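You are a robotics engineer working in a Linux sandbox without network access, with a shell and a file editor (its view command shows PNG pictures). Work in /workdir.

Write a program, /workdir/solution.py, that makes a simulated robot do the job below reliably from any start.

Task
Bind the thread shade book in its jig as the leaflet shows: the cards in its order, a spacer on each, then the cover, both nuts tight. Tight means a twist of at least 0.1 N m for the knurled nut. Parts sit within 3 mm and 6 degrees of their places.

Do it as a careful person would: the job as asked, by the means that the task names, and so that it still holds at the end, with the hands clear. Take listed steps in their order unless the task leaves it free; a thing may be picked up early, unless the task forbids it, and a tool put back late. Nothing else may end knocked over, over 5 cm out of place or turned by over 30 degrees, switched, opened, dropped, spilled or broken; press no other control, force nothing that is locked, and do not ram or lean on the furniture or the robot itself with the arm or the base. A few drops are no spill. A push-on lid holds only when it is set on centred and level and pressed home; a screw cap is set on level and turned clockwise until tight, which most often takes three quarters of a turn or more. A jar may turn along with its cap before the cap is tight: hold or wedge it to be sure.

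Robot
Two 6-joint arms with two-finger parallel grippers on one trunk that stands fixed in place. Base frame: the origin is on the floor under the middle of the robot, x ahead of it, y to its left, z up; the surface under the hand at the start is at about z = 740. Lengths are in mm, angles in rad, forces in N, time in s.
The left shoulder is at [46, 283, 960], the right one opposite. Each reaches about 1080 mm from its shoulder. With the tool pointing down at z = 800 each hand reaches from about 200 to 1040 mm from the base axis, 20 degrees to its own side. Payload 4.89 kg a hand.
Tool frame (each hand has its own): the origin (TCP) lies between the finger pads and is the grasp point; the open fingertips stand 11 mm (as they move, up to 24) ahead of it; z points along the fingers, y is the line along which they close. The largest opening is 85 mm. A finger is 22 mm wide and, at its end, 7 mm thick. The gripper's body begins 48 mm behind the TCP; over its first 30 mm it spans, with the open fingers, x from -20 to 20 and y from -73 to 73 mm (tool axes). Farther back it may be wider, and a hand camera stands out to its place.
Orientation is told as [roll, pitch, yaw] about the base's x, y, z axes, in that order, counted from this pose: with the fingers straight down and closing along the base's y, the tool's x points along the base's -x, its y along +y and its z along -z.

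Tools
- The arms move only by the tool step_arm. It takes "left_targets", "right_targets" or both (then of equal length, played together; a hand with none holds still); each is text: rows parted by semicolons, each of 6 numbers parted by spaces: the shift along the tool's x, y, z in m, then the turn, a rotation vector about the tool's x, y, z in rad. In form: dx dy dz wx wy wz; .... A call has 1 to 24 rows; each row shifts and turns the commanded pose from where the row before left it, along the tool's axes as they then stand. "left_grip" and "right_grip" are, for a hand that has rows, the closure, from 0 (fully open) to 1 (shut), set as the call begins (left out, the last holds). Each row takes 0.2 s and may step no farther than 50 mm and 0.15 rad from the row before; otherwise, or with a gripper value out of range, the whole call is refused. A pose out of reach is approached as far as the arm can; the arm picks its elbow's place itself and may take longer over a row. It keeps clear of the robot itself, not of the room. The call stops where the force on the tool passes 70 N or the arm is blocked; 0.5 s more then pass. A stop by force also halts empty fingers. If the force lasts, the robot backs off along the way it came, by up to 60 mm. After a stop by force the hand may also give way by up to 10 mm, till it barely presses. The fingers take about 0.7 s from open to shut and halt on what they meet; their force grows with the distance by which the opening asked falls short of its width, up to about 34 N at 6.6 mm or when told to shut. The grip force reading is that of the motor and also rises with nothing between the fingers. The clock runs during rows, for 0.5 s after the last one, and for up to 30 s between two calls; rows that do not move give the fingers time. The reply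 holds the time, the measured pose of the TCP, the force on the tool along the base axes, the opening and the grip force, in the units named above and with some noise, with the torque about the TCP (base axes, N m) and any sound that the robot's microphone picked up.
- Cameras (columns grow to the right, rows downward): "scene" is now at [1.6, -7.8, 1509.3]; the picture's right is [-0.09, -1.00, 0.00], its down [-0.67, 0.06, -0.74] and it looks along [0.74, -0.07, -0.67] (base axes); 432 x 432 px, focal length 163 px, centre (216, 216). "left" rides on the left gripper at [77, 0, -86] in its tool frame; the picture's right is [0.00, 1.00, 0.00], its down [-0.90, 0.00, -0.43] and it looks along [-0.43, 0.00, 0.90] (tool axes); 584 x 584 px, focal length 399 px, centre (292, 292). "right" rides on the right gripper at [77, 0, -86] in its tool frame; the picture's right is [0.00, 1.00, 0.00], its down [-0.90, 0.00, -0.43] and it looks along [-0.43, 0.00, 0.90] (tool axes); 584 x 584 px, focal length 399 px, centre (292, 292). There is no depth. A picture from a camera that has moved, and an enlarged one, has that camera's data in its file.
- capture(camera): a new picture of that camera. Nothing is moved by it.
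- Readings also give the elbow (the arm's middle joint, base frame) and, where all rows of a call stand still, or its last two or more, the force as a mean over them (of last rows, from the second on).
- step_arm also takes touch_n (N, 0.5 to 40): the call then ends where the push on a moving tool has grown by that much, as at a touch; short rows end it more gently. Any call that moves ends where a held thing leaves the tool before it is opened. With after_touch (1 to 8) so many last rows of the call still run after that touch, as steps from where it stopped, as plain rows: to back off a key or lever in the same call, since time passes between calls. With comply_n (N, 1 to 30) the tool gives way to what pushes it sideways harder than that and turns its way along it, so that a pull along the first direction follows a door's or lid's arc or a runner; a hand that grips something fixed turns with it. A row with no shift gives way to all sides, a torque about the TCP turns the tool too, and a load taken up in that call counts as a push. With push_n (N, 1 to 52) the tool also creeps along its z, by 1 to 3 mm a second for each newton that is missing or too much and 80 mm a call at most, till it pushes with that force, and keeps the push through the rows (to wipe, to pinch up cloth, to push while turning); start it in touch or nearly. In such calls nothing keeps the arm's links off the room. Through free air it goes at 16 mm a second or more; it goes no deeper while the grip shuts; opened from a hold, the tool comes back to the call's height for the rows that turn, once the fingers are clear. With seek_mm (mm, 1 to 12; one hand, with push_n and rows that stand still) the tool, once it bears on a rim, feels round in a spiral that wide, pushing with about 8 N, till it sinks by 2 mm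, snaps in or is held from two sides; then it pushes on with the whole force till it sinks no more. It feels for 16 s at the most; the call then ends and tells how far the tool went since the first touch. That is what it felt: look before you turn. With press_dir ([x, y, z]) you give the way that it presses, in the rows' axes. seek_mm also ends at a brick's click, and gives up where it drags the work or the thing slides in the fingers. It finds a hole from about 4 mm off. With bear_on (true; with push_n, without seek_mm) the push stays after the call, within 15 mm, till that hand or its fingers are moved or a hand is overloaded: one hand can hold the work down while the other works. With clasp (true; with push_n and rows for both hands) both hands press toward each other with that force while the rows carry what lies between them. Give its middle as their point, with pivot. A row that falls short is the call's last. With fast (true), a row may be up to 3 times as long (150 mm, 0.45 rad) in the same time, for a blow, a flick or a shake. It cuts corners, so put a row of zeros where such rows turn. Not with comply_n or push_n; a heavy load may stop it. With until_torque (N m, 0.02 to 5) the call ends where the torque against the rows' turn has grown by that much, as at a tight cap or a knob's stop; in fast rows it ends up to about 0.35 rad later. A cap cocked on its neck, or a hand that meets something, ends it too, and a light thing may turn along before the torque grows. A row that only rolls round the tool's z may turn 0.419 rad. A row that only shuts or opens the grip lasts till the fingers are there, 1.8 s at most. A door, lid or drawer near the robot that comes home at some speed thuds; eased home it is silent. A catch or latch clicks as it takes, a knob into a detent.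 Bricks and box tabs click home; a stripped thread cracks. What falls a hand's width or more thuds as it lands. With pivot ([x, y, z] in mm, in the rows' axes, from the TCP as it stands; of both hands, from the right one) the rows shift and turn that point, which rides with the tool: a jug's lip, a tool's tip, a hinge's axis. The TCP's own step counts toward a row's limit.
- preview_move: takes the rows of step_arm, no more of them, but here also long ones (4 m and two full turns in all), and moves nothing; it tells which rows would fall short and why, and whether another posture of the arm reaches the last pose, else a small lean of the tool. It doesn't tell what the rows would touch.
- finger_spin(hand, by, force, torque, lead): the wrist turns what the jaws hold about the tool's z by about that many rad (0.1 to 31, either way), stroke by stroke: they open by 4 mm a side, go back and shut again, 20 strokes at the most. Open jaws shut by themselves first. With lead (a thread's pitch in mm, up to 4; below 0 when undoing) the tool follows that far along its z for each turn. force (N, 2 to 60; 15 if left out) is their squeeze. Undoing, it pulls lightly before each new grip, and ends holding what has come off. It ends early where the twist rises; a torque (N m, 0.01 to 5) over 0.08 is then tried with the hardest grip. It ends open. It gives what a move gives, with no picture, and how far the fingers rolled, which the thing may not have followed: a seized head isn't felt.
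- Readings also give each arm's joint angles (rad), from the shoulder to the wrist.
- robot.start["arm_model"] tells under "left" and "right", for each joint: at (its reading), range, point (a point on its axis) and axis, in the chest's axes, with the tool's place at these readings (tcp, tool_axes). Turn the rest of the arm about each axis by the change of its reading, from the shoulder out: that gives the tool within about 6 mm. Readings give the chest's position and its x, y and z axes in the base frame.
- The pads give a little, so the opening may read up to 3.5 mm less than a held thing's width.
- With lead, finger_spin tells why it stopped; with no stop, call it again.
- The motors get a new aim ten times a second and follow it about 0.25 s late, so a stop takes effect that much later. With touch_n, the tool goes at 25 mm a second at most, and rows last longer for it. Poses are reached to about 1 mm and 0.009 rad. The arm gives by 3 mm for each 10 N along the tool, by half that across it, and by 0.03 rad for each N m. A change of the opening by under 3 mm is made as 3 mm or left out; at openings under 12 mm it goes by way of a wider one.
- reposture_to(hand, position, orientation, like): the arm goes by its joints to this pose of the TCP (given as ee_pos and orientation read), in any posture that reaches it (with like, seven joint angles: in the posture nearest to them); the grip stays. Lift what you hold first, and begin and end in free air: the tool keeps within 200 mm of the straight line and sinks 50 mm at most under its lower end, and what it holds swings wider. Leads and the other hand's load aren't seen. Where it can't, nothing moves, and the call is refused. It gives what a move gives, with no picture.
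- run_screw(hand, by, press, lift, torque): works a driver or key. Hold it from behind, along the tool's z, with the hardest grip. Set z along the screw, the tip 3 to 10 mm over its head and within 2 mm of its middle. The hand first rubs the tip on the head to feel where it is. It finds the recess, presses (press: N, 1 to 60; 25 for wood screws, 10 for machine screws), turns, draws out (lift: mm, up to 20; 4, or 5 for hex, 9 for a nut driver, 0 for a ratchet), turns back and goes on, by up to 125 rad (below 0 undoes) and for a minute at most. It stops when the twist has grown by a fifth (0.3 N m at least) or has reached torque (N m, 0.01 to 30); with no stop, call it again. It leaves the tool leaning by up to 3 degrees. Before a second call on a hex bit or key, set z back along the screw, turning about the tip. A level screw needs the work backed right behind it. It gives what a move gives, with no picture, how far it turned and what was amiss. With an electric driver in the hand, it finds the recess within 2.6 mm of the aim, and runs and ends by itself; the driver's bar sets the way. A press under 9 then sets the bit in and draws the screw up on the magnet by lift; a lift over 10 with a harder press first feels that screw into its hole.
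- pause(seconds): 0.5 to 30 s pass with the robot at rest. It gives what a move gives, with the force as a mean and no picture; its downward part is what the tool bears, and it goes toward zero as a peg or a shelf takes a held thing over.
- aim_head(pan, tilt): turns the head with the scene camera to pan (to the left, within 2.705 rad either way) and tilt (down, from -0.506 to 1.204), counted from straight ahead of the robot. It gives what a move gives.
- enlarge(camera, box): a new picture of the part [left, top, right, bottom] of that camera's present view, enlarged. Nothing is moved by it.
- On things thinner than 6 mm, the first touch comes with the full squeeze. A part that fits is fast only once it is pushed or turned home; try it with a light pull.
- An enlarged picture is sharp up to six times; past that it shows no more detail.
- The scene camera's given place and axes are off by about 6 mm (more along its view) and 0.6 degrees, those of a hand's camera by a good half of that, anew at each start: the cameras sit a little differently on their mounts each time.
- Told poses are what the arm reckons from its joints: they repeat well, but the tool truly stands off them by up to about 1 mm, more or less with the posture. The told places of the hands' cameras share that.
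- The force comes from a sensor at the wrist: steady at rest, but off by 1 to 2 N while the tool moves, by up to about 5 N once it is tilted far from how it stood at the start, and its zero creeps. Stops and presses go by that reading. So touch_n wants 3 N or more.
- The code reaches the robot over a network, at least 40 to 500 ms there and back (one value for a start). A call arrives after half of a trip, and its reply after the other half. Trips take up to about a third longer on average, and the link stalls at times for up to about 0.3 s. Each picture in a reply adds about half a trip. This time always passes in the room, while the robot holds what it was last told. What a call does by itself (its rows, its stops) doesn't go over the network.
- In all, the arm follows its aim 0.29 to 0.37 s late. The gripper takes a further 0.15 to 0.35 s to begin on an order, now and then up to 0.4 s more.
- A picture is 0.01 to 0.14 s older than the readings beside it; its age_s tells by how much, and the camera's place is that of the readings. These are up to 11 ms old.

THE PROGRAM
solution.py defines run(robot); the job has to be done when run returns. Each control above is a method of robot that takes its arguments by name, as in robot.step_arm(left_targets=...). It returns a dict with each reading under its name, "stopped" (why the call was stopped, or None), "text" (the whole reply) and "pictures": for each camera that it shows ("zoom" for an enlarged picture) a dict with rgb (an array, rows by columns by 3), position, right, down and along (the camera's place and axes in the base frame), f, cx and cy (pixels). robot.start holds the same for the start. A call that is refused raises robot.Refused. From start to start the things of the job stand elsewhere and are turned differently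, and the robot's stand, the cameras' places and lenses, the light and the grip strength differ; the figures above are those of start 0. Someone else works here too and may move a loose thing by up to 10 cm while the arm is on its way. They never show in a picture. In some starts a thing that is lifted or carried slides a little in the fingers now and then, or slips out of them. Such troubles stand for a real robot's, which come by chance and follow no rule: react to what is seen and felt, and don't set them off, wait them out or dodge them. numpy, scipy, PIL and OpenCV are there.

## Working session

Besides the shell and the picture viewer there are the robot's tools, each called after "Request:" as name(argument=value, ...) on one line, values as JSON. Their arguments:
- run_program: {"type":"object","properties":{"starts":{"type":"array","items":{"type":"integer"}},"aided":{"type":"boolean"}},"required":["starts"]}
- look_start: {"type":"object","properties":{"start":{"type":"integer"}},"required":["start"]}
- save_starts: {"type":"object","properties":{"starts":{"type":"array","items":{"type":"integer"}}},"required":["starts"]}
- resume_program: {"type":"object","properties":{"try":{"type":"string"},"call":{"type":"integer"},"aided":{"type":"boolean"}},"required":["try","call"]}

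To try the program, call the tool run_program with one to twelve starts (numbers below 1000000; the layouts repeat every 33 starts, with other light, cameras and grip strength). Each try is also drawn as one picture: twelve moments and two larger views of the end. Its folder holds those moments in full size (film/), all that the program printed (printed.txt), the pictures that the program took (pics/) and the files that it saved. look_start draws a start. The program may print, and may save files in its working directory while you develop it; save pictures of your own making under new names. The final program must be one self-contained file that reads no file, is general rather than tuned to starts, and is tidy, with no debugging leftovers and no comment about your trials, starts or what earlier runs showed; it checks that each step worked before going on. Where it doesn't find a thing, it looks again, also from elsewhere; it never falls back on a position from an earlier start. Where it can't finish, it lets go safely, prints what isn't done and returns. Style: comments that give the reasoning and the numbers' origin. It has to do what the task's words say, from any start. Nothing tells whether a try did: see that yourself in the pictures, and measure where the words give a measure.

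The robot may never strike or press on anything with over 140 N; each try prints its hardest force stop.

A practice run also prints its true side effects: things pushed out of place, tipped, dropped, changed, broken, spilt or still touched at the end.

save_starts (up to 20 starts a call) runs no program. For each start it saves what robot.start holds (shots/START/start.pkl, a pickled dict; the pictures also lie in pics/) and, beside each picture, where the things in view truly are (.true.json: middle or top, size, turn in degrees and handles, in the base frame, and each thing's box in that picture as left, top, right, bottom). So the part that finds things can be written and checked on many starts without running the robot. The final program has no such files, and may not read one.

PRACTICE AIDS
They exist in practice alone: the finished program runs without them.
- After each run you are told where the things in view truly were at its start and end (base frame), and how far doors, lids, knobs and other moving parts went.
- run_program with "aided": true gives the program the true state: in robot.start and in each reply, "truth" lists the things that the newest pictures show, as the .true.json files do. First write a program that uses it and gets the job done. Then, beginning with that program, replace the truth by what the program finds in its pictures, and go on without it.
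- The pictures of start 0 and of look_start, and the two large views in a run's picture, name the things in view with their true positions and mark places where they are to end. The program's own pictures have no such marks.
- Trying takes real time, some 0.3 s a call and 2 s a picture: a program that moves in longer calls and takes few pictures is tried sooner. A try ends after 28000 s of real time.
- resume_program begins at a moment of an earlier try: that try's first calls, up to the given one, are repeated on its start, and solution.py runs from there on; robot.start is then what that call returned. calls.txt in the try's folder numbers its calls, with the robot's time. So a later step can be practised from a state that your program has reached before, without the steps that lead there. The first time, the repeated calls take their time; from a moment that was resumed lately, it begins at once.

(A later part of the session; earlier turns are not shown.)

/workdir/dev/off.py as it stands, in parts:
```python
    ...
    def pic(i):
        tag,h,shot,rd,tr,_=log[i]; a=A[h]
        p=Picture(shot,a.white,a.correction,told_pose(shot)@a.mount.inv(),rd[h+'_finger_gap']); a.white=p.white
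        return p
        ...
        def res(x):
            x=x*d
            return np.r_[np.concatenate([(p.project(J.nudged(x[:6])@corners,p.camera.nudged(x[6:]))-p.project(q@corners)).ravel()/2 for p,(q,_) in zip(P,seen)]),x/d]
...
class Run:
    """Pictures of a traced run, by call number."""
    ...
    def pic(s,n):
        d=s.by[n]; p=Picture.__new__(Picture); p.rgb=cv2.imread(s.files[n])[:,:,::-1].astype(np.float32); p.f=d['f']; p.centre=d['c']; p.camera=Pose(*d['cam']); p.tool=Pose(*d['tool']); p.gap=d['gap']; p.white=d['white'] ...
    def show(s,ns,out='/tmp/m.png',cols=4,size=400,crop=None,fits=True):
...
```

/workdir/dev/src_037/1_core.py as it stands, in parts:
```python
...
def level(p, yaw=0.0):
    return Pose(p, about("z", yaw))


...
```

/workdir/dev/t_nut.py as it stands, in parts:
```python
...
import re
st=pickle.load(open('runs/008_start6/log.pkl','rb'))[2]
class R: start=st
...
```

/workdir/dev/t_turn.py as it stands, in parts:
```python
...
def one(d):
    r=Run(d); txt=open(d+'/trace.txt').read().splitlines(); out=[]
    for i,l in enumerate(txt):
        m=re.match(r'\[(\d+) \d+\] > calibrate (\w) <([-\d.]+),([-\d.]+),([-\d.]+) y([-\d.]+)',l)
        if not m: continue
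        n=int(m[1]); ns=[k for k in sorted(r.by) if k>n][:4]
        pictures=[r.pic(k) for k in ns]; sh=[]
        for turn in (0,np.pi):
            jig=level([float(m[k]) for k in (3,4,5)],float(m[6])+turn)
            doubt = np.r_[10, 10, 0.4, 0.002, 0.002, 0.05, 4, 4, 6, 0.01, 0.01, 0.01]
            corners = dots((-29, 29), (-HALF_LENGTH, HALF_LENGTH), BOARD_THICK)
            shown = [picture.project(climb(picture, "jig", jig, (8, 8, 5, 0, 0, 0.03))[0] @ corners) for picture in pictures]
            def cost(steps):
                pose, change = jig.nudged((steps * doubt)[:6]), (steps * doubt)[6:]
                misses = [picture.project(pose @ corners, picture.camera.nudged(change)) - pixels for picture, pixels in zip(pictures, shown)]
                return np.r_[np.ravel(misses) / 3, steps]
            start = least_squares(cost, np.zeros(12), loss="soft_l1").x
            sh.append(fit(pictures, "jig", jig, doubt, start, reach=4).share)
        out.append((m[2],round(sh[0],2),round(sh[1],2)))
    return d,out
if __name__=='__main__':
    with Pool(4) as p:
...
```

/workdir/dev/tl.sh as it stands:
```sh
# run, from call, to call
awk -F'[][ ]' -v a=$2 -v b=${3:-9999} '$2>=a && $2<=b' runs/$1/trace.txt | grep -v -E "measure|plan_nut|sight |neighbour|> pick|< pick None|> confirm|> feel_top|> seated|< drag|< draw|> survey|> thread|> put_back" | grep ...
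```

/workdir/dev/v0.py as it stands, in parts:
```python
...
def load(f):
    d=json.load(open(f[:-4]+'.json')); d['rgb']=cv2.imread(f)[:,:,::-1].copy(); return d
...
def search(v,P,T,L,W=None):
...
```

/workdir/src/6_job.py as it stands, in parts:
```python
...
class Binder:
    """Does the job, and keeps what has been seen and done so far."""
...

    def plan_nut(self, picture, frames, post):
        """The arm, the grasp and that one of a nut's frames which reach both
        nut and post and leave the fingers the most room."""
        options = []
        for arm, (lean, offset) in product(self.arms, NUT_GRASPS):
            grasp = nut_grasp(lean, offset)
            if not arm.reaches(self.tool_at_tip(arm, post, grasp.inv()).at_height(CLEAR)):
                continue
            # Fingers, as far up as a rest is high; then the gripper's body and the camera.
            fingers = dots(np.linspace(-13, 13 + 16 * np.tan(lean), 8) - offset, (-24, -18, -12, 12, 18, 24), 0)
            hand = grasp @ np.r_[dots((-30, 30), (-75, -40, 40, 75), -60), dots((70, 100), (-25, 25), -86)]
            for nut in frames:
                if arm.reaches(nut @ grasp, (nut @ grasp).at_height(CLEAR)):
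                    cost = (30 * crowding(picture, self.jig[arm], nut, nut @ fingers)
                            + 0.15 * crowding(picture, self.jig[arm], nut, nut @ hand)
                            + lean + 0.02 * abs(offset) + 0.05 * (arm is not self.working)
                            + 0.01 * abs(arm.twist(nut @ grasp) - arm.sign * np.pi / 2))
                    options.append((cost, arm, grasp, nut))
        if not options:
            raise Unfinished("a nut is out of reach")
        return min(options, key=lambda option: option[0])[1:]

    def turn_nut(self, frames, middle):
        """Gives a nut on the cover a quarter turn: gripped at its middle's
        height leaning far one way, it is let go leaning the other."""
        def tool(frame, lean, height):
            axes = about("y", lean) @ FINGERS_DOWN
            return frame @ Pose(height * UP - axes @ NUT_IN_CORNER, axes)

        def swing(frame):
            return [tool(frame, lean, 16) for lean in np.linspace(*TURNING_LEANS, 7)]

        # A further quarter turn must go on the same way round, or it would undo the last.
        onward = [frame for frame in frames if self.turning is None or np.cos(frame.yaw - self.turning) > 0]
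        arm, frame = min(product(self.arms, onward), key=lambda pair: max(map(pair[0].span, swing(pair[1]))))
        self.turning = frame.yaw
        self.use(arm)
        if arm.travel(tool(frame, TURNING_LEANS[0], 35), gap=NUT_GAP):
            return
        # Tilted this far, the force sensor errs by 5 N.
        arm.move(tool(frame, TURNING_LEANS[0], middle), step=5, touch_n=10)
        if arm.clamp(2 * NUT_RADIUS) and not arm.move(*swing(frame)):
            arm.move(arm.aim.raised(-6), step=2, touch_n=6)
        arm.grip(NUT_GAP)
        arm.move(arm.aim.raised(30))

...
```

Request:
run_program(starts=[3000,3001,3002,3003,3004,3005,3006,3007,3008,3009,3010,3011])

```text
start 3000: the program ran to its end; ended at 1183 s after 402 calls; force stops 0; side effects: none; picture: runs/038_start3000/film.png
truly, at the start (base frame, mm): red shade card middle [833.0, -21.0, 761.0], turned -77.0 degrees; spine spacer middle [689.0, -223.0, 760.0], turned -86.0 degrees; yellow shade card middle [927.0, 414.0, 761.0], turned -84.0 degrees; spine spacer middle [739.0, -219.0, 760.0], turned -86.0 degrees; green shade card middle [740.0, -43.0, 761.0], turned -77.0 degrees; spine spacer middle [789.0, -216.0, 760.0], turned -86.0 degrees; blue shade card middle [738.0, 394.0, 761.0], turned -84.0 degrees; spine spacer middle [839.0, -212.0, 760.0], turned -86.0 degrees; purple shade card middle [925.0, 1.0, 761.0], turned -77.0 degrees; spine spacer middle [889.0, -209.0, 760.0], turned -86.0 degrees; stitched cover middle [833.0, 404.0, 761.0], turned -84.0 degrees; knurled nut middle [656.0, 375.0, 746.0], turned -139.0 degrees; knurled nut middle [1028.0, 488.0, 746.0], turned -72.0 degrees; left card rest middle [833.0, 404.0, 749.0], turned -84.0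 degrees; spacer rest middle [789.0, -216.0, 749.0], turned -86.0 degrees; back board middle [811.0, 180.0, 770.0], turned -90.0 degrees
truly, at the end (base frame, mm): red shade card middle [812.0, 179.0, 755.0], turned -90.0 degrees; yellow shade card middle [811.0, 180.0, 760.0], turned -90.0 degrees; purple shade card middle [812.0, 180.0, 775.0], turned -90.0 degrees; stitched cover middle [812.0, 180.0, 779.0], turned -90.0 degrees; knurled nut middle [832.0, 230.0, 788.0], turned 170.0 degrees; knurled nut middle [832.0, 130.0, 788.0], turned -155.0 degrees; left card rest middle [833.0, 404.0, 749.0], turned -84.0 degrees; spacer rest middle [789.0, -216.0, 749.0], turned -86.0 degrees; back board middle [811.0, 180.0, 769.0], turned -90.0 degrees

start 3001: the program ran to its end; ended at 1180 s after 445 calls; force stops 0; side effects: none; picture: runs/038_start3001/film.png
truly, at the start (base frame, mm): red shade card middle [796.0, -115.0, 761.0], turned -81.0 degrees; spine spacer middle [701.0, -316.0, 760.0], turned -97.0 degrees; yellow shade card middle [878.0, 315.0, 761.0], turned -76.0 degrees; spine spacer middle [751.0, -322.0, 760.0], turned -97.0 degrees; green shade card middle [702.0, -130.0, 761.0], turned -81.0 degrees; spine spacer middle [801.0, -328.0, 760.0], turned -97.0 degrees; blue shade card middle [694.0, 268.0, 761.0], turned -76.0 degrees; spine spacer middle [850.0, -333.0, 760.0], turned -97.0 degrees; purple shade card middle [890.0, -99.0, 761.0], turned -81.0 degrees; spine spacer middle [900.0, -339.0, 760.0], turned -97.0 degrees; stitched cover middle [786.0, 292.0, 761.0], turned -76.0 degrees; knurled nut middle [716.0, 108.0, 746.0], turned -175.0 degrees; knurled nut middle [870.0, 150.0, 746.0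], turned -75.0 degrees; spacer rest middle [801.0, -328.0, 749.0], turned -97.0 degrees; right card rest middle [796.0, -115.0, 749.0], turned -81.0 degrees; back board middle [811.0, 80.0, 770.0], turned -90.0 degrees
truly, at the end (base frame, mm): yellow shade card middle [812.0, 80.0, 760.0], turned -90.0 degrees; spine spacer middle [833.0, 79.0, 776.0], turned -90.0 degrees; stitched cover middle [811.0, 80.0, 779.0], turned -90.0 degrees; knurled nut middle [832.0, 130.0, 788.0], turned -128.0 degrees; knurled nut middle [832.0, 30.0, 788.0], turned -18.0 degrees; spacer rest middle [801.0, -328.0, 749.0], turned -97.0 degrees; left card rest middle [786.0, 292.0, 749.0], turned -76.0 degrees

start 3002: the program ran to its end; ended at 966 s after 374 calls; force stops 0; side effects: none; picture: runs/038_start3002/film.png
truly, at the start (base frame, mm): red shade card middle [845.0, -109.0, 761.0], turned -81.0 degrees; spine spacer middle [817.0, -323.0, 760.0], turned -95.0 degrees; yellow shade card middle [957.0, 295.0, 761.0], turned -103.0 degrees; spine spacer middle [866.0, -328.0, 760.0], turned -95.0 degrees; green shade card middle [751.0, -123.0, 761.0], turned -81.0 degrees; spine spacer middle [916.0, -333.0, 760.0], turned -95.0 degrees; blue shade card middle [772.0, 338.0, 761.0], turned -103.0 degrees; spine spacer middle [966.0, -337.0, 760.0], turned -95.0 degrees; purple shade card middle [939.0, -94.0, 761.0], turned -81.0 degrees; spine spacer middle [1016.0, -342.0, 760.0], turned -95.0 degrees; stitched cover middle [864.0, 317.0, 761.0], turned -103.0 degrees; knurled nut middle [680.0, 368.0, 746.0], turned -163.0 degrees; knurled nut middle [799.0, 110.0, 746.0], turned 149.0 degrees
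truly, at the end (base frame, mm): yellow shade card middle [862.0, 80.0, 760.0], turned -90.0 degrees; purple shade card middle [862.0, 80.0, 775.0], turned -90.0 degrees; stitched cover middle [862.0, 80.0, 779.0], turned -90.0 degrees; knurled nut middle [882.0, 30.0, 788.0], turned 157.0 degrees; knurled nut middle [882.0, 130.0, 788.0], turned -160.0 degrees; left card rest middle [864.0, 317.0, 749.0], turned -103.0 degrees; spacer rest middle [916.0, -333.0, 749.0], turned -95.0 degrees

start 3003: the program ran to its end; ended at 984 s after 374 calls; force stops 0; side effects: none; picture: runs/038_start3003/film.png
truly, at the start (base frame, mm): red shade card middle [811.0, -89.0, 761.0], turned -87.0 degrees; spine spacer middle [788.0, -362.0, 760.0], turned -76.0 degrees; yellow shade card middle [987.0, 310.0, 761.0], turned -80.0 degrees; spine spacer middle [836.0, -349.0, 760.0], turned -76.0 degrees; green shade card middle [716.0, -94.0, 761.0], turned -87.0 degrees; spine spacer middle [885.0, -337.0, 760.0], turned -76.0 degrees; blue shade card middle [800.0, 278.0, 761.0], turned -80.0 degrees; spine spacer middle [933.0, -324.0, 760.0], turned -76.0 degrees; purple shade card middle [906.0, -84.0, 761.0], turned -87.0 degrees; spine spacer middle [982.0, -312.0, 760.0], turned -76.0 degrees; stitched cover middle [893.0, 294.0, 761.0], turned -80.0 degrees; knurled nut middle [901.0, 171.0, 746.0], turned -98.0 degrees; back board middle [811.0, 80.0, 770.0], turned -90.0 degrees; spacer rest middle [885.0, -337.0, 749.0], turned -76.0 degrees; left card rest middle [893.0, 294.0, 749.0], turned -80.0 degrees
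truly, at the end (base frame, mm): yellow shade card middle [812.0, 80.0, 760.0], turned -90.0 degrees; purple shade card middle [812.0, 80.0, 775.0], turned -90.0 degrees; stitched cover middle [811.0, 80.0, 779.0], turned -90.0 degrees; knurled nut middle [832.0, 30.0, 788.0], turned -178.0 degrees; knurled nut middle [832.0, 130.0, 788.0], turned -140.0 degrees; spacer rest middle [885.0, -337.0, 749.0], turned -76.0 degrees; left card rest middle [893.0, 294.0, 749.0], turned -80.0 degrees

start 3004: the program ran to its end; ended at 1057 s after 416 calls; force stops 0; side effects: none; picture: runs/038_start3004/film.png
truly, at the start (base frame, mm): red shade card middle [946.0, -183.0, 761.0], turned -84.0 degrees; spine spacer middle [726.0, -429.0, 760.0], turned -79.0 degrees; yellow shade card middle [938.0, 318.0, 761.0], turned -74.0 degrees; spine spacer middle [775.0, -420.0, 760.0], turned -79.0 degrees; green shade card middle [852.0, -194.0, 761.0], turned -84.0 degrees; spine spacer middle [824.0, -411.0, 760.0], turned -79.0 degrees; blue shade card middle [755.0, 266.0, 761.0], turned -74.0 degrees; spine spacer middle [874.0, -402.0, 760.0], turned -79.0 degrees; purple shade card middle [1041.0, -173.0, 761.0], turned -84.0 degrees; spine spacer middle [923.0, -392.0, 760.0], turned -79.0 degrees; stitched cover middle [847.0, 292.0, 761.0], turned -74.0 degrees; knurled nut middle [664.0, 288.0, 746.0], turned 26.0 degrees; knurled nut middle [771.0, 11.0, 746.0], turned -40.0 degrees; spacer rest middle [824.0, -411.0, 749.0], turned -79.0 degrees
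truly, at the end (base frame, mm): red shade card middle [862.0, 29.0, 755.0], turned -90.0 degrees; yellow shade card middle [861.0, 30.0, 760.0], turned -90.0 degrees; blue shade card middle [861.0, 30.0, 770.0], turned -90.0 degrees; purple shade card middle [861.0, 29.0, 775.0], turned -90.0 degrees; stitched cover middle [862.0, 29.0, 779.0], turned -90.0 degrees; knurled nut middle [882.0, -21.0, 788.0], turned 92.0 degrees; knurled nut middle [882.0, 79.0, 788.0], turned 9.0 degrees; spacer rest middle [824.0, -411.0, 749.0], turned -79.0 degrees; left card rest middle [847.0, 292.0, 749.0], turned -74.0 degrees

start 3005: the program ran to its end; ended at 955 s after 366 calls; force stops 0; side effects: none; picture: runs/038_start3005/film.png
truly, at the start (base frame, mm): red shade card middle [869.0, -112.0, 761.0], turned -102.0 degrees; spine spacer middle [718.0, -340.0, 760.0], turned -81.0 degrees; yellow shade card middle [982.0, 321.0, 761.0], turned -76.0 degrees; spine spacer middle [767.0, -331.0, 760.0], turned -81.0 degrees; green shade card middle [776.0, -92.0, 761.0], turned -102.0 degrees; spine spacer middle [816.0, -323.0, 760.0], turned -81.0 degrees; blue shade card middle [797.0, 275.0, 761.0], turned -76.0 degrees; spine spacer middle [866.0, -315.0, 760.0], turned -81.0 degrees; purple shade card middle [962.0, -131.0, 761.0], turned -102.0 degrees; spine spacer middle [915.0, -307.0, 760.0], turned -81.0 degrees; stitched cover middle [890.0, 298.0, 761.0], turned -76.0 degrees; knurled nut middle [861.0, 432.0, 746.0], turned -20.0 degrees; knurled nut middle [718.0, 520.0, 746.0], turned -175.0 degrees; back board middle [861.0, 80.0, 770.0], turned -90.0 degrees; spacer rest middle [816.0, -323.0, 749.0], turned -81.0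 degrees; left card rest middle [890.0, 298.0, 749.0], turned -76.0 degrees
truly, at the end (base frame, mm): purple shade card middle [862.0, 80.0, 775.0], turned -90.0 degrees; spine spacer middle [883.0, 80.0, 776.0], turned -90.0 degrees; stitched cover middle [861.0, 79.0, 780.0], turned -90.0 degrees; knurled nut middle [882.0, 130.0, 788.0], turned -102.0 degrees; knurled nut middle [882.0, 30.0, 788.0], turned 118.0 degrees; spacer rest middle [816.0, -323.0, 749.0], turned -81.0 degrees; left card rest middle [890.0, 298.0, 749.0], turned -76.0 degrees

start 3006: the program ran to its end; ended at 1050 s after 427 calls; force stops 0; side effects: none; picture: runs/038_start3006/film.png
truly, at the start (base frame, mm): red shade card middle [866.0, -52.0, 761.0], turned -85.0 degrees; spine spacer middle [844.0, -265.0, 760.0], turned -90.0 degrees; yellow shade card middle [859.0, 331.0, 761.0], turned -94.0 degrees; spine spacer middle [894.0, -265.0, 760.0], turned -90.0 degrees; green shade card middle [771.0, -60.0, 761.0], turned -85.0 degrees; spine spacer middle [944.0, -264.0, 760.0], turned -90.0 degrees; blue shade card middle [669.0, 345.0, 761.0], turned -94.0 degrees; spine spacer middle [994.0, -264.0, 760.0], turned -90.0 degrees; purple shade card middle [960.0, -44.0, 761.0], turned -85.0 degrees; spine spacer middle [1044.0, -264.0, 760.0], turned -90.0 degrees; stitched cover middle [764.0, 338.0, 761.0], turned -94.0 degrees; knurled nut middle [942.0, 333.0, 746.0], turned -65.0 degrees; knurled nut middle [808.0, 574.0, 746.0], turned 16.0 degrees; left card rest middle [764.0, 338.0, 749.0], turned -94.0 degrees; back board middle [811.0, 130.0, 770.0], turned -90.0 degrees; right card rest middle [866.0, -52.0, 749.0], turned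 -85.0 degrees
truly, at the end (base frame, mm): red shade card middle [812.0, 129.0, 755.0], turned -90.0 degrees; yellow shade card middle [812.0, 130.0, 760.0], turned -90.0 degrees; green shade card middle [812.0, 129.0, 765.0], turned -91.0 degrees; blue shade card middle [811.0, 130.0, 770.0], turned -90.0 degrees; spine spacer middle [831.0, 129.0, 771.0], turned -91.0 degrees; purple shade card middle [811.0, 129.0, 775.0], turned -91.0 degrees; stitched cover middle [811.0, 130.0, 779.0], turned -91.0 degrees; knurled nut middle [832.0, 179.0, 788.0], turned -144.0 degrees; knurled nut middle [831.0, 79.0, 788.0], turned -33.0 degrees; left card rest middle [764.0, 338.0, 749.0], turned -94.0 degrees

start 3007: the program ran to its end; ended at 950 s after 354 calls; force stops 0; side effects: none; picture: runs/038_start3007/film.png
truly, at the start (base frame, mm): red shade card middle [809.0, -18.0, 761.0], turned -92.0 degrees; spine spacer middle [662.0, -252.0, 760.0], turned -78.0 degrees; yellow shade card middle [948.0, 378.0, 761.0], turned -85.0 degrees; spine spacer middle [711.0, -241.0, 760.0], turned -78.0 degrees; green shade card middle [715.0, -14.0, 761.0], turned -92.0 degrees; spine spacer middle [760.0, -230.0, 760.0], turned -78.0 degrees; blue shade card middle [759.0, 361.0, 761.0], turned -85.0 degrees; spine spacer middle [809.0, -220.0, 760.0], turned -78.0 degrees; purple shade card middle [904.0, -22.0, 761.0], turned -92.0 degrees; spine spacer middle [857.0, -209.0, 760.0], turned -78.0 degrees; stitched cover middle [853.0, 370.0, 761.0], turned -85.0 degrees; knurled nut middle [781.0, 503.0, 746.0], turned -166.0 degrees; knurled nut middle [674.0, 549.0, 746.0], turned 12.0 degrees; spacer rest middle [760.0, -230.0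, 749.0], turned -78.0 degrees; left card rest middle [853.0, 370.0, 749.0], turned -85.0 degrees; back board middle [811.0, 180.0, 770.0], turned -90.0 degrees
truly, at the end (base frame, mm): red shade card middle [811.0, 180.0, 755.0], turned -90.0 degrees; yellow shade card middle [811.0, 180.0, 760.0], turned -90.0 degrees; blue shade card middle [812.0, 180.0, 770.0], turned -90.0 degrees; purple shade card middle [812.0, 180.0, 775.0], turned -91.0 degrees; stitched cover middle [812.0, 179.0, 779.0], turned -90.0 degrees; knurled nut middle [832.0, 230.0, 788.0], turned 123.0 degrees; knurled nut middle [831.0, 130.0, 788.0], turned -44.0 degrees; left card rest middle [853.0, 370.0, 749.0], turned -85.0 degrees; spacer rest middle [760.0, -230.0, 749.0], turned -78.0 degrees

start 3008: the program ran to its end; ended at 911 s after 367 calls; force stops 0; side effects: none; picture: runs/038_start3008/film.png
truly, at the start (base frame, mm): red shade card middle [865.0, -99.0, 761.0], turned -80.0 degrees; spine spacer middle [714.0, -322.0, 760.0], turned -78.0 degrees; yellow shade card middle [952.0, 352.0, 761.0], turned -80.0 degrees; spine spacer middle [763.0, -312.0, 760.0], turned -78.0 degrees; green shade card middle [772.0, -115.0, 761.0], turned -80.0 degrees; spine spacer middle [811.0, -301.0, 760.0], turned -78.0 degrees; blue shade card middle [765.0, 318.0, 761.0], turned -80.0 degrees; spine spacer middle [860.0, -290.0, 760.0], turned -78.0 degrees; purple shade card middle [959.0, -83.0, 761.0], turned -80.0 degrees; spine spacer middle [909.0, -279.0, 760.0], turned -78.0 degrees; stitched cover middle [858.0, 335.0, 761.0], turned -80.0 degrees; knurled nut middle [792.0, 190.0, 746.0], turned 156.0 degrees; knurled nut middle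 [769.0, 458.0, 746.0], turned -102.0 degrees; spacer rest middle [811.0, -301.0, 749.0], turned -78.0 degrees; right card rest middle [865.0, -99.0, 749.0], turned -80.0 degrees; left card rest middle [858.0, 335.0, 749.0], turned -80.0 degrees
truly, at the end (base frame, mm): red shade card middle [812.0, 79.0, 755.0], turned -90.0 degrees; yellow shade card middle [811.0, 79.0, 760.0], turned -90.0 degrees; purple shade card middle [812.0, 79.0, 775.0], turned -90.0 degrees; stitched cover middle [811.0, 79.0, 780.0], turned -90.0 degrees; knurled nut middle [832.0, 29.0, 788.0], turned 121.0 degrees; knurled nut middle [832.0, 129.0, 788.0], turned 179.0 degrees; spacer rest middle [811.0, -301.0, 749.0], turned -78.0 degrees; left card rest middle [858.0, 335.0, 749.0], turned -80.0 degrees

start 3009: the program ran to its end; ended at 1082 s after 389 calls; force stops 0; side effects: none; picture: runs/038_start3009/film.png
truly, at the start (base frame, mm): red shade card middle [849.0, -102.0, 761.0], turned -88.0 degrees; spine spacer middle [683.0, -350.0, 760.0], turned -76.0 degrees; yellow shade card middle [938.0, 325.0, 761.0], turned -93.0 degrees; spine spacer middle [731.0, -338.0, 760.0], turned -76.0 degrees; green shade card middle [754.0, -104.0, 761.0], turned -88.0 degrees; spine spacer middle [780.0, -327.0, 760.0], turned -76.0 degrees; blue shade card middle [748.0, 336.0, 761.0], turned -93.0 degrees; spine spacer middle [828.0, -315.0, 760.0], turned -76.0 degrees; purple shade card middle [944.0, -99.0, 761.0], turned -88.0 degrees; spine spacer middle [877.0, -303.0, 760.0], turned -76.0 degrees; stitched cover middle [843.0, 330.0, 761.0], turned -93.0 degrees; knurled nut middle [892.0, 88.0, 746.0], turned -180.0 degrees;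 knurled nut middle [740.0, 213.0, 746.0], turned -93.0 degrees; left card rest middle [843.0, 330.0, 749.0], turned -93.0 degrees; back board middle [811.0, 80.0, 770.0], turned -90.0 degrees; spacer rest middle [780.0, -327.0, 749.0], turned -76.0 degrees
truly, at the end (base frame, mm): purple shade card middle [812.0, 80.0, 775.0], turned -90.0 degrees; stitched cover middle [811.0, 80.0, 779.0], turned -90.0 degrees; knurled nut middle [832.0, 130.0, 788.0], turned 95.0 degrees; knurled nut middle [832.0, 30.0, 788.0], turned -105.0 degrees; spacer rest middle [780.0, -327.0, 749.0], turned -76.0 degrees; left card rest middle [843.0, 330.0, 749.0], turned -93.0 degrees

start 3010: the program ran to its end; ended at 1085 s after 392 calls; force stops 0; side effects: none; picture: runs/038_start3010/film.png
truly, at the start (base frame, mm): red shade card middle [908.0, -220.0, 761.0], turned -91.0 degrees; spine spacer middle [858.0, -479.0, 760.0], turned -61.0 degrees; yellow shade card middle [918.0, 171.0, 761.0], turned -87.0 degrees; spine spacer middle [902.0, -454.0, 760.0], turned -61.0 degrees; green shade card middle [813.0, -219.0, 761.0], turned -91.0 degrees; spine spacer middle [946.0, -430.0, 760.0], turned -61.0 degrees; blue shade card middle [728.0, 161.0, 761.0], turned -87.0 degrees; spine spacer middle [990.0, -406.0, 760.0], turned -61.0 degrees; purple shade card middle [1003.0, -221.0, 761.0], turned -91.0 degrees; spine spacer middle [1034.0, -382.0, 760.0], turned -61.0 degrees; stitched cover middle [823.0, 166.0, 761.0], turned -87.0 degrees; knurled nut middle [756.0, 310.0, 746.0], turned -58.0 degrees; knurled nut middle [856.0, 366.0, 746.0], turned 11.0 degrees; left card rest middle [823.0, 166.0, 749.0], turned -87.0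 degrees; back board middle [811.0, -20.0, 770.0], turned -90.0 degrees
truly, at the end (base frame, mm): red shade card middle [811.0, -21.0, 755.0], turned -90.0 degrees; yellow shade card middle [811.0, -20.0, 760.0], turned -90.0 degrees; spine spacer middle [830.0, -21.0, 761.0], turned -90.0 degrees; green shade card middle [811.0, -20.0, 765.0], turned -90.0 degrees; spine spacer middle [831.0, -21.0, 771.0], turned -90.0 degrees; purple shade card middle [810.0, -21.0, 775.0], turned -90.0 degrees; spine spacer middle [830.0, -21.0, 776.0], turned -90.0 degrees; stitched cover middle [810.0, -20.0, 780.0], turned -90.0 degrees; knurled nut middle [831.0, 30.0, 788.0], turned -41.0 degrees; knurled nut middle [831.0, -70.0, 788.0], turned -24.0 degrees; spacer rest middle [946.0, -430.0, 749.0], turned -61.0 degrees

start 3011: the program ran to its end; ended at 1136 s after 383 calls; force stops 0; side effects: none; picture: runs/038_start3011/film.png
truly, at the start (base frame, mm): red shade card middle [822.0, -73.0, 761.0], turned -99.0 degrees; spine spacer middle [751.0, -294.0, 760.0], turned -89.0 degrees; yellow shade card middle [1011.0, 309.0, 761.0], turned -95.0 degrees; spine spacer middle [801.0, -293.0, 760.0], turned -89.0 degrees; green shade card middle [728.0, -58.0, 761.0], turned -99.0 degrees; spine spacer middle [851.0, -292.0, 760.0], turned -89.0 degrees; blue shade card middle [821.0, 324.0, 761.0], turned -95.0 degrees; spine spacer middle [901.0, -291.0, 760.0], turned -89.0 degrees; purple shade card middle [916.0, -87.0, 761.0], turned -99.0 degrees; spine spacer middle [951.0, -290.0, 760.0], turned -89.0 degrees; stitched cover middle [916.0, 317.0, 761.0], turned -95.0 degrees; spacer rest middle [851.0, -292.0, 749.0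], turned -89.0 degrees; left card rest middle [916.0, 317.0, 749.0], turned -95.0 degrees; back board middle [861.0, 130.0, 770.0], turned -90.0 degrees; right card rest middle [822.0, -73.0, 749.0], turned -99.0 degrees
truly, at the end (base frame, mm): red shade card middle [861.0, 129.0, 755.0], turned -91.0 degrees; yellow shade card middle [861.0, 129.0, 760.0], turned -91.0 degrees; green shade card middle [861.0, 129.0, 765.0], turned -91.0 degrees; blue shade card middle [861.0, 129.0, 770.0], turned -91.0 degrees; purple shade card middle [861.0, 129.0, 775.0], turned -90.0 degrees; stitched cover middle [860.0, 129.0, 779.0], turned -91.0 degrees; knurled nut middle [881.0, 79.0, 788.0], turned 70.0 degrees; knurled nut middle [882.0, 179.0, 788.0], turned 114.0 degrees; spacer rest middle [851.0, -292.0, 749.0], turned -89.0 degrees; left card rest middle [916.0, 317.0, 749.0], turned -95.0 degrees
```

```bash
cd /workdir; cat runs/038_*/printed.txt; cat dev/ev.sh; sh dev/ev.sh 038 | cut -c1-230; head -c 1200 runs/038_start3000/calls.txt; grep -h "read_leaflet (" runs/038*/trace.txt | cut -c1-80 | sort | uniq -c
```

```text
for d in runs/$1_*; do echo "== $d"; grep -E 'SHORT|False|< confirm None|< pick_nut None|> survey|> put_back|> rest_nut|held thing|drag_clear|> turn_nut' $d/trace.txt | grep -v 'survey (spacer,cover' | cut -c1-100 | head -16; done
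== runs/038_start3000
[37 87] > survey
[301 644] < pick_nut None
[301 644] > survey
[358 925] < pick_nut (L,<-6.2,0.0,29.6 y-0.002 t2.762>,False)
[358 925] > rest_nut L <-6.2,0.0,29.6 y-0.002 t2.762> right post
== runs/038_start3001
[37 81] > survey
[333 774] < pick_nut None
[333 774] > survey
[361 840] < pick_nut None
[361 840] > survey
[389 906] < pick_nut None
[389 906] > survey
== runs/038_start3002
[37 76] > survey
== runs/038_start3003
[37 78] > survey
== runs/038_start3004
[37 74] > survey
[363 778] < set_nut False
[363 778] > rest_nut L <-2.9,0.0,28.7 y0.001 t2.943> right post
== runs/038_start3005
[37 77] > survey
== runs/038_start3006
[37 69] > survey
[133 242] < thread False
[133 242] > put_back L yellow <11.0,0.0,12.0 y1.569 t3.139> <858.5,330.1,759.0 y-0.091 t0.000>
== runs/038_start3007
[37 77] > survey
== runs/038_start3008
[37 71] > survey
== runs/038_start3009
[37 84] > survey
== runs/038_start3010
[47 106] > survey
== runs/038_start3011
[37 86] > survey
1 4.2 s step_arm
2 8.4 s step_arm
3 9.9 s aim_head
4 10.3 s capture
5 10.9 s enlarge
6 12.2 s enlarge
7 16.0 s step_arm
8 16.4 s capture
9 24.5 s step_arm
10 26.4 s step_arm
11 26.8 s capture
12 30.7 s step_arm
13 31.1 s capture
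14 34.9 s step_arm
15 35.3 s capture
16 37.4 s step_arm
17 37.8 s capture
18 42.2 s step_arm
19 44.7 s step_arm
20 47.1 s step_arm
21 48.6 s step_arm
22 49.8 s step_arm
23 53.1 s step_arm
24 59.0 s step_arm
25 61.3 s step_arm
26 61.6 s capture
27 65.5 s step_arm
28 65.9 s capture
29 69.8 s step_arm
30 70.2 s capture
31 73.3 s step_arm
32 73.7 s capture
33 79.5 s step_arm
34 82.0 s step_arm
35 84.7 s step_arm
36 86.1 s step_arm
37 87.4 s step_arm
38 90.7 s step_arm
39 91.1 s capture
40 98.8 s step_arm
41 99.2 s capture
42 109.4 s step_arm
43 111.7 s step_arm
44 112.1 s capture
45 123.3 s step_arm
46 125.6 s step_arm
47 128.4 s step_arm
48 128.8 s capture
49 142.4 s step_arm
50 142.8 s capture
51 158.6 s step_arm
52 160.9 s step_arm
53 161.3 s capture
54 172.4 s step_arm
55 174.7 s step_arm
56 178.6 s step_arm
57 179.0 s capture
58 180.8 s step_arm
59 182.6 s step_arm
60 185.2 s step_arm
61 188.3 s step_arm
62 188.7 s capture
63 190.5 s step_arm
64 192.0 s st      6 [6 10] < read_leaflet (red,yellow,green,blue,purple)
      6 [6 9] < read_leaflet (red,yellow,green,blue,purple)
```

View /workdir/runs/038_start3001/film.png

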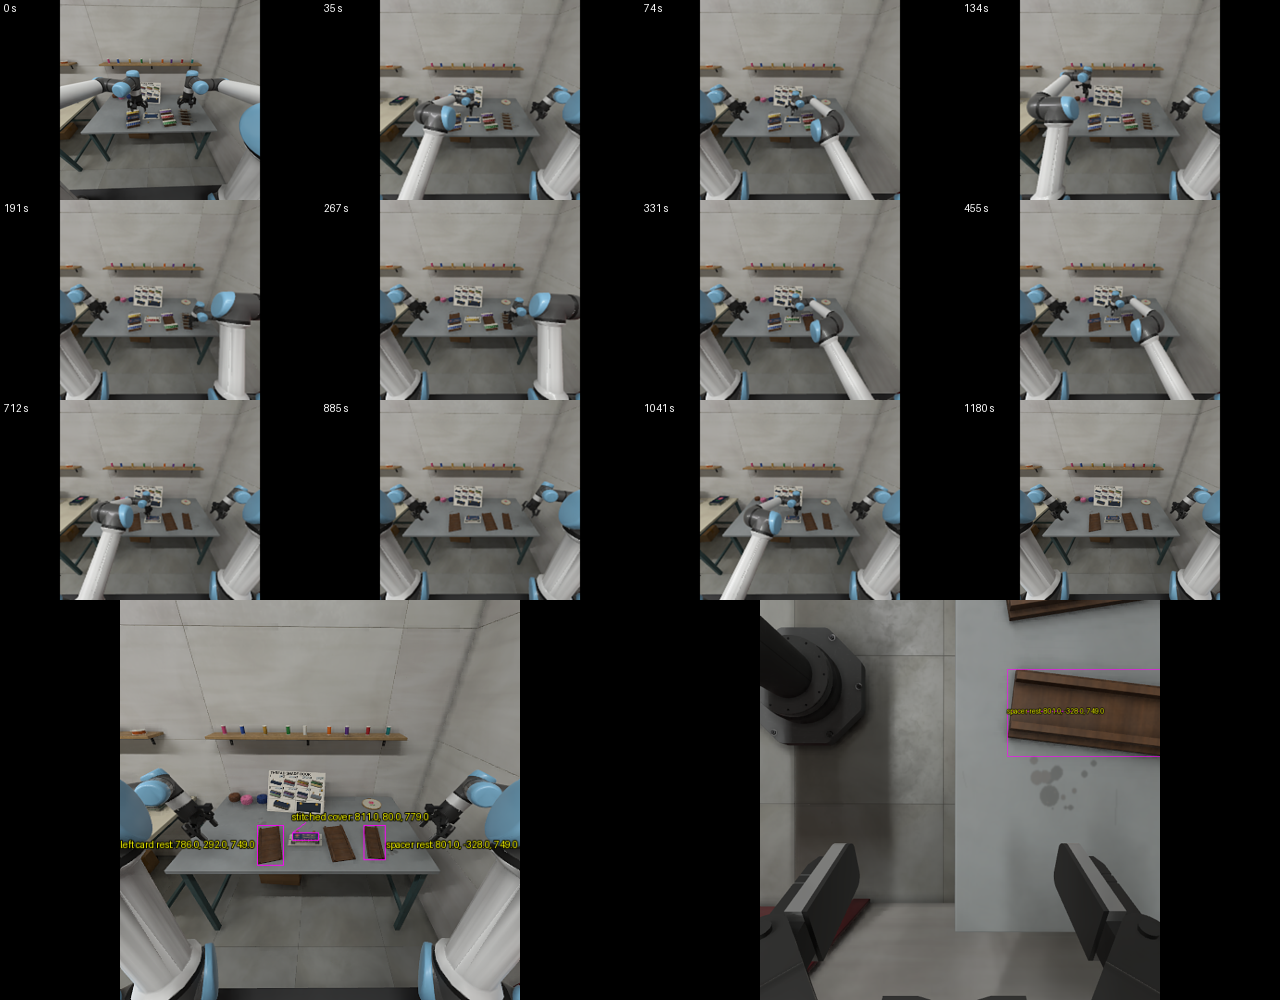

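```bash
cd /workdir; sh dev/tl.sh 038_start3001 322 400 190; echo; sh dev/tl.sh 038_start3006 108 140 190; echo;  sh dev/tl.sh 038_start3000 296 360 170
```

```text
[322 752] > nut_height L left post 0
[323 752] < nut_height -1.56
[323 752] < tighten True
[323 752] < fasten None
[323 752] > fasten right post
[329 768]    l (875.1,151.8,772.2) F (0.7,0.6,2.1) gap 25.2 ST 6  touch
[333 774] < pick_nut None
[349 813] < survey None {nut:(<870.3,150.4,740.0 y-0.050 t0.00>)}
[357 834]    l (874.2,151.5,771.9) F (0.8,0.2,1.5) gap 25.2 ST 7  touch
[361 840] < pick_nut None
[377 878] < survey None {nut:(<870.3,149.4,740.0 y-0.050 t0.00>)}
[385 900]    l (874.6,151.1,771.8) F (0.5,1.2,1.8) gap 25.2 ST 6  touch
[389 906] < pick_nut None

[109 222]    l (810.8,143.0,801.4) F (-0.6,-0.2,0.0) gap 58.0 ST 3  touch
[117 230]    l (810.2,142.6,801.4) F (-0.4,-0.2,0.7) gap 58.0 ST 3  touch
[123 234]    l (811.1,143.0,801.6) F (-1.0,-0.1,0.9) gap 58.0 ST 3  touch
[131 241]    l (812.0,142.0,800.7) F (-0.1,0.0,-0.9) gap 58.0 ST 3  touch
[133 242] < thread False
[135 247]    l (859.0,341.1,770.8) F (-0.6,-0.2,0.2) gap 58.0 ST 7  touch
[135 247] < put_back True
[139 251] < confirm <858.2,330.0,759.0 y-0.14 t0.00>

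[301 644] < pick_nut None
[317 686] < survey None {nut:(<634.7,470.7,740.0 y-0.050 t0.00>,<1029.3,488.2,740.0 y-0.050 t0.00>)}
[326 707] < pick_nut (L,<-0.1,0.0,27.4 y0.03 t3.139>,True)
[326 707] > set_nut L <-0.1,0.0,27.4 y0.03 t3.139> left post
[333 721] < set_nut True
[335 724] > tighten left post 4.8
[336 726] > nut_height L left post 4.8
[337 726] < nut_height 4.3
[339 784]    finger_spin l (831.6,230.6,814.2) F (0.0,-0.1,0.2) gap 25.5 
[339 784]        {hand:left by:16 lead:0.8 torque:0.15} (fingers rolled: 16.05,strokes: 6)
[344 853]    finger_spin l (831.9,230.4,812.3) F (0.4,-0.5,0.1) gap 25.5 
[344 853]        {hand:left by:16 lead:0.8 torque:0.15} (fingers rolled: 16.05,strokes: 6)
[349 906]    finger_spin l (832.0,229.0,811.0) F (0.4,-0.1,-0.2) gap 25.5 STOP the twist at the wrist rose to the torque asked for
[349 906]        {hand:left by:16 lead:0.8 torque:0.15} (fingers rolled: 6.248,strokes: 5,stopped: the twist at the wrist rose to the torque asked for)
[350 908] > nut_height L left post 0
[351 908] < nut_height -0.24
[351 908] < tighten True
[351 908] < fasten None
[351 908] > fasten right post
[358 925] < pick_nut (L,<-6.2,0.0,29.6 y-0.02 t2.762>,False)
[358 925] > rest_nut L <-6.2,0.0,29.6 y-0.02 t2.762> right post
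[360 933]    l (812.5,185.1,811.3) F (0.1,-0.4,1.1) gap 16.6 ST 10  touch
```

```bash
cd /workdir; awk -F'[][ ]' '$2>=323 && $2<=334' runs/038_start3001/trace.txt | cut -c1-210; echo ...;  awk -F'[][ ]' '$2>=405 && $2<=422' runs/038_start3001/trace.txt | cut -c1-210; echo; awk -F'[][ ]' '$2>=102 && $2<=118' runs/038_start3006/trace.txt | cut -c1-210;  awk -F'[][ ]' '$2>=136 && $2<=156' runs/038_start3006/trace.txt | cut -c1-210; cat > /tmp/a.py <<'E'
exec(open('dev/off.py').read())
r=Run('038_start3001'); a=[n for n in sorted(r.by) if 323<n<334]; b=[n for n in sorted(r.by) if 405<n<420]; print(a,b)
r.show(a[:2]+b[:2],cols=4,size=450)
E
python3 /tmp/a.py
```

```text
[323 752]   measure pic323 nut <832.6,131.1,781.4 y1.564 t0.000> sh 1.00 d [ 0.8  0.  -1.6] [0. 0. 0.]
[323 752] < nut_height -1.56
[323 752] < tighten True
[323 752] < fasten None
[323 752] > fasten right post
[323 752] > pick_nut right post
[325 759]   measure pic325 nut <870.7,151.3,740.3 y-0.050 t0.000> sh 0.97 d [0.3 0.2 0.3] [0. 0. 0.]
[325 759] > plan_nut pic325 (<870.7,151.3,740.0 y-0.007 t0.000>,<870.7,151.3,740.0 y0.167 t0.000>,<870.7,151.3,740.0 y0.342 t0.000>,<870.7,151.3,740.0 y0.516 t0.000>,<870.7,151.3,740.0 y0.691 t0.000>,<870.7,151
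[325 759] < plan_nut (L,<4.0,0.0,27.4 y-0.000 t3.142>,<870.7,151.3,740.0 y0.167 t0.000>)
[327 764]   measure pic327 nut <870.5,151.1,740.0 y0.167 t0.000> sh 1.00 d [-0.3 -0.1 -0. ] [0. 0. 0.]
[329 768]    step_arm l (875.10,151.80,772.20) F (0.70,0.60,2.10) gap 25.20 STOP stopped in row 6 (left hand): the force on the tool changed by as much as w
[333 774] < pick_nut None
[333 774] > pick_nut right post
[333 774] > survey
...
[405 944] < survey None {spacer:() cover:() red:() yellow:() green:() blue:() purple:() nut:(<870.2,150.9,740.0 y-0.050 t0.000>)}
[409 956]   measure pic409 nut <870.7,150.3,740.3 y-0.050 t0.000> sh 1.00 d [ 0.6 -0.5  0.3] [0. 0. 0.]
[409 956] > plan_nut pic409 (<870.7,150.3,740.0 y-0.007 t0.000>,<870.7,150.3,740.0 y0.167 t0.000>,<870.7,150.3,740.0 y0.342 t0.000>,<870.7,150.3,740.0 y0.516 t0.000>,<870.7,150.3,740.0 y0.691 t0.000>,<870.7,150
[409 956] < plan_nut (L,<4.0,0.0,27.4 y-0.000 t3.142>,<870.7,150.3,740.0 y-0.007 t0.000>)
[411 961]   measure pic411 nut <870.3,150.3,740.0 y-0.007 t0.000> sh 1.00 d [-0.5 -0.  -0. ] [0. 0. 0.]
[413 965]    step_arm l (874.60,150.70,767.10) F (0.70,1.00,1.00) gap 25.20 
[414 967] < pick_nut (L,<4.4,0.0,26.7 y0.000 t3.137>,True)
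[414 967] > set_nut L <4.4,0.0,26.7 y0.000 t3.137> right post
[416 972]   sight L pic416 <812.7,80.5,750.0 y-0.005 t0.000> 
[416 972]   measure pic416 nut <832.5,37.2,809.2 y1.562 t0.004> sh 1.00 d [-1.4 -0.5 -0.1] [0. 0. 0.]
[421 980]    step_arm l (832.10,35.60,813.30) F (-0.20,0.30,2.50) gap 16.80 
[421 980] < set_nut True

[102 210]   measure pic102 yellow <858.5,330.1,758.8 y-0.091 t0.008> sh 0.96 d [ 2.2  0.7 -0.2] [ 7. -4. -1.]
[102 210] < confirm <858.5,330.1,759.0 y-0.091 t0.000>
[104 214]    step_arm l (859.90,341.00,771.00) F (0.30,0.50,0.20) gap 66.00 
[105 215] < pick (L,<11.0,0.0,12.0 y1.569 t3.139>,<858.5,330.1,759.0 y-0.091 t0.000>,True)
[105 215] > thread L yellow <11.0,0.0,12.0 y1.569 t3.139>
[107 218]   measure pic107 yellow <812.1,130.3,803.9 y-0.030 t0.010> sh 0.88 d [ 0.6 -0.5 -0.4] [  9.   4. -14.]
[109 222]    step_arm l (810.80,143.00,801.40) F (-0.60,-0.20,0.00) gap 58.00 STOP stopped in row 3 (left hand): the force on the tool changed by as much as w
[110 222]   measure pic110 yellow <811.5,131.2,789.4 y-0.014 t0.013> sh 0.90 d [ 0.1 -0.1  0.3] [11. -9.  0.]
[112 224]   measure pic112 yellow <812.0,131.0,802.9 y-0.014 t0.012> sh 0.90 d [-0.   0.1  0.3] [-1.  2. -0.]
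[117 230]    step_arm l (810.20,142.60,801.40) F (-0.40,-0.20,0.70) gap 58.00 STOP stopped in row 3 (left hand): the force on the tool changed by as much as w
[118 230]   measure pic118 yellow <810.9,130.9,789.8 y-0.014 t0.008> sh 0.90 d [0.1 0.  0. ] [ 7. -5. -0.]
[137 250] > pick yellow
[137 250] > confirm L yellow <858.5,330.1,759.0 y-0.091 t0.000> <859.5,340.0,831.0 y1.480 t3.142> 66.00
[139 251]   measure pic139 yellow <858.2,330.0,758.6 y-0.104 t0.009> sh 0.96 d [-0.3 -0.1 -0.4] [  8.   3. -13.]
[139 251] < confirm <858.2,330.0,759.0 y-0.104 t0.000>
[141 254]    step_arm l (859.30,339.80,771.20) F (-0.20,0.40,0.40) gap 66.00 
[142 256] < pick (L,<10.0,0.0,12.1 y1.573 t3.142>,<858.2,330.0,759.0 y-0.104 t0.000>,True)
[142 256] > thread L yellow <10.0,0.0,12.1 y1.573 t3.142>
[144 258]   measure pic144 yellow <811.6,129.6,803.6 y-0.022 t0.011> sh 0.91 d [ 0.5 -0.6 -0.1] [ 9.  5. -7.]
[149 264]    step_arm l (811.70,141.70,792.10) F (0.00,-0.30,-0.40) gap 58.00 STOP stopped in row 5 (left hand): the force on the tool changed by as much as w
[150 264]   measure pic150 yellow <812.4,130.5,780.7 y-0.015 t0.022> sh 0.90 d [ 0.2 -0.5  0.7] [  6. -17.  -2.]
[151 268]    step_arm l (810.20,141.60,792.10) F (-0.50,-0.20,4.00) gap 58.00 
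[152 269]    step_arm l (810.60,141.60,790.60) F (-0.40,-0.60,-0.30) gap 58.00 STOP stopped in row 3 (left hand): the force on the tool changed by as much as w
[153 273]    step_arm l (811.10,141.70,789.60) F (0.00,-3.60,2.10) gap 58.00 
[154 274]    step_arm l (811.10,141.80,789.20) F (-0.50,-3.10,0.80) gap 58.00 STOP stopped in row 3 (left hand): the force on the tool changed by as much as w
[154 274] < thread True
[156 277] > seated L yellow <811.4,140.8,840.0 y1.560 t3.142>
[156 277] > feel_top L 757.64
[325, 327] [409, 411, 416]
```

View /tmp/m.png

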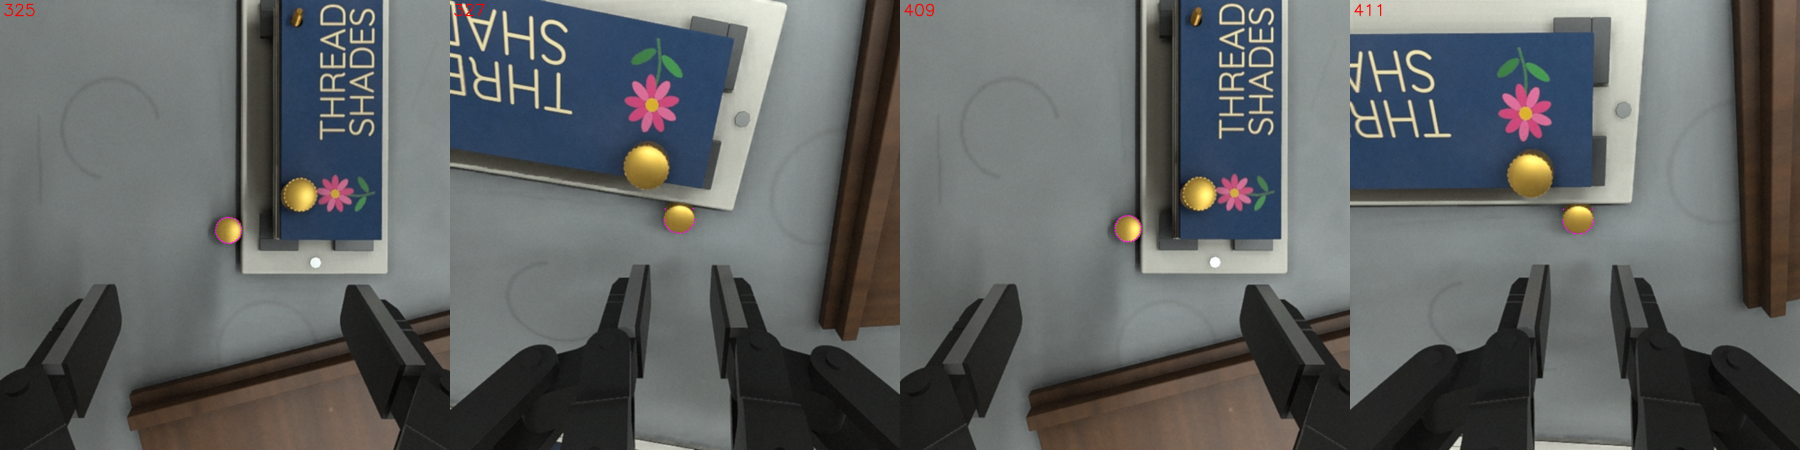

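```bash
cd /workdir; grep -h "< calibrate" runs/038_start3001/trace.txt | cut -c1-200; cat > dev/t_plan.py <<'E'
exec(open('dev/off.py').read())
import re
from multiprocessing import Pool
class R0: start=pickle.load(open('runs/008_start6/log.pkl','rb'))[2]
P=r'<([-\d.]+),([-\d.]+),([-\d.]+) y([-\d.]+)'
def pose(m): return level([float(v) for v in m[:3]],float(m[3]))
import inspect
src=open('src/6_job.py').read()
a=src.index('    def plan_nut'); b=src.index('    def turn_nut')
body=src[a:b]
VAR={}
for name,(old,new) in {'old':('',''),'fine':('np.tan(lean), 8)','np.tan(lean), 27)'),'fine45':('np.tan(lean), 8)','np.tan(lean), 27)')}.items():
    t=body.replace(old,new) if old else body
    if name=='fine45': t=t.replace('30 * crowding','45 * crowding')
    ns=dict(globals()); exec('class X:\n'+t,ns); VAR[name]=ns['X'].plan_nut
def one(d):
    r=Run(d); txt=open(d+'/trace.txt').read().splitlines(); out=[]; jig=None
    B=Binder(R0); B.working=B.arms[0]
    for i,l in enumerate(txt):
        if '< calibrate True' in l: jig=pose(re.findall(P,l)[0]); B.jig={a:jig for a in B.arms}
        if '> fasten' in l: post=l.split('fasten ')[1].strip()
        m=re.search(r'> plan_nut pic(\d+)',l)
        if m:
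            f=re.findall(P,l); nut=pose(f[0])
            if nut.p[2]>745: continue
            frames=[level(nut.p,jig.yaw+y) for y in np.radians(np.arange(0,360,10))]; pic=r.pic(int(m[1])); res=[]
            for k,fn in VAR.items():
                arm,g,n=fn(B,pic,frames,post); res.append(f'{arm.side[0]} lean {np.pi-g.tilt:.2f} x{g.p[0]:5.1f} yaw {n.yaw:5.2f}')
            if len(set(res))>1: out.append(f'{d[5:]} {m[1]} {nut.p[:2].round()} '+' | '.join(res))
            else: out.append(None)
    return out
if __name__=='__main__':
    with Pool(2) as p:
        o=sum(p.map(one,sorted(glob.glob('runs/03[3458]*'))),[])
    print(len(o)); print('\n'.join(x for x in o if x))
E
time timeout 500 python3 dev/t_plan.py
```

```text
[22 46] < calibrate True {L:<812.0,80.8,749.2 y-0.008 t0.000>} [-0.8 -2.4  2.7]
[37 81] < calibrate True {L:<812.0,80.8,749.2 y-0.008 t0.000> R:<811.1,79.6,749.2 y-0.001 t0.000>} [0.3 0.8 3.8]
81
038_start3000 353 [1029.  488.] l lean 0.38 x  4.7 yaw  2.45 | l lean 0.38 x  4.7 yaw  2.80 | l lean 0.38 x  4.7 yaw  2.80
038_start3001 325 [871. 151.] l lean 0.00 x  4.0 yaw  0.17 | l lean 0.00 x  4.0 yaw -0.01 | l lean 0.00 x  4.0 yaw -0.01
038_start3001 353 [870. 151.] l lean 0.00 x  4.0 yaw  0.17 | l lean 0.00 x  4.0 yaw -0.01 | l lean 0.00 x  4.0 yaw -0.01
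038_start3001 381 [870. 151.] l lean 0.00 x  4.0 yaw  0.17 | l lean 0.00 x  4.0 yaw -0.01 | l lean 0.00 x  4.0 yaw -0.01
real	1m53.137s
user	3m12.504s
sys	0m2.140s
```

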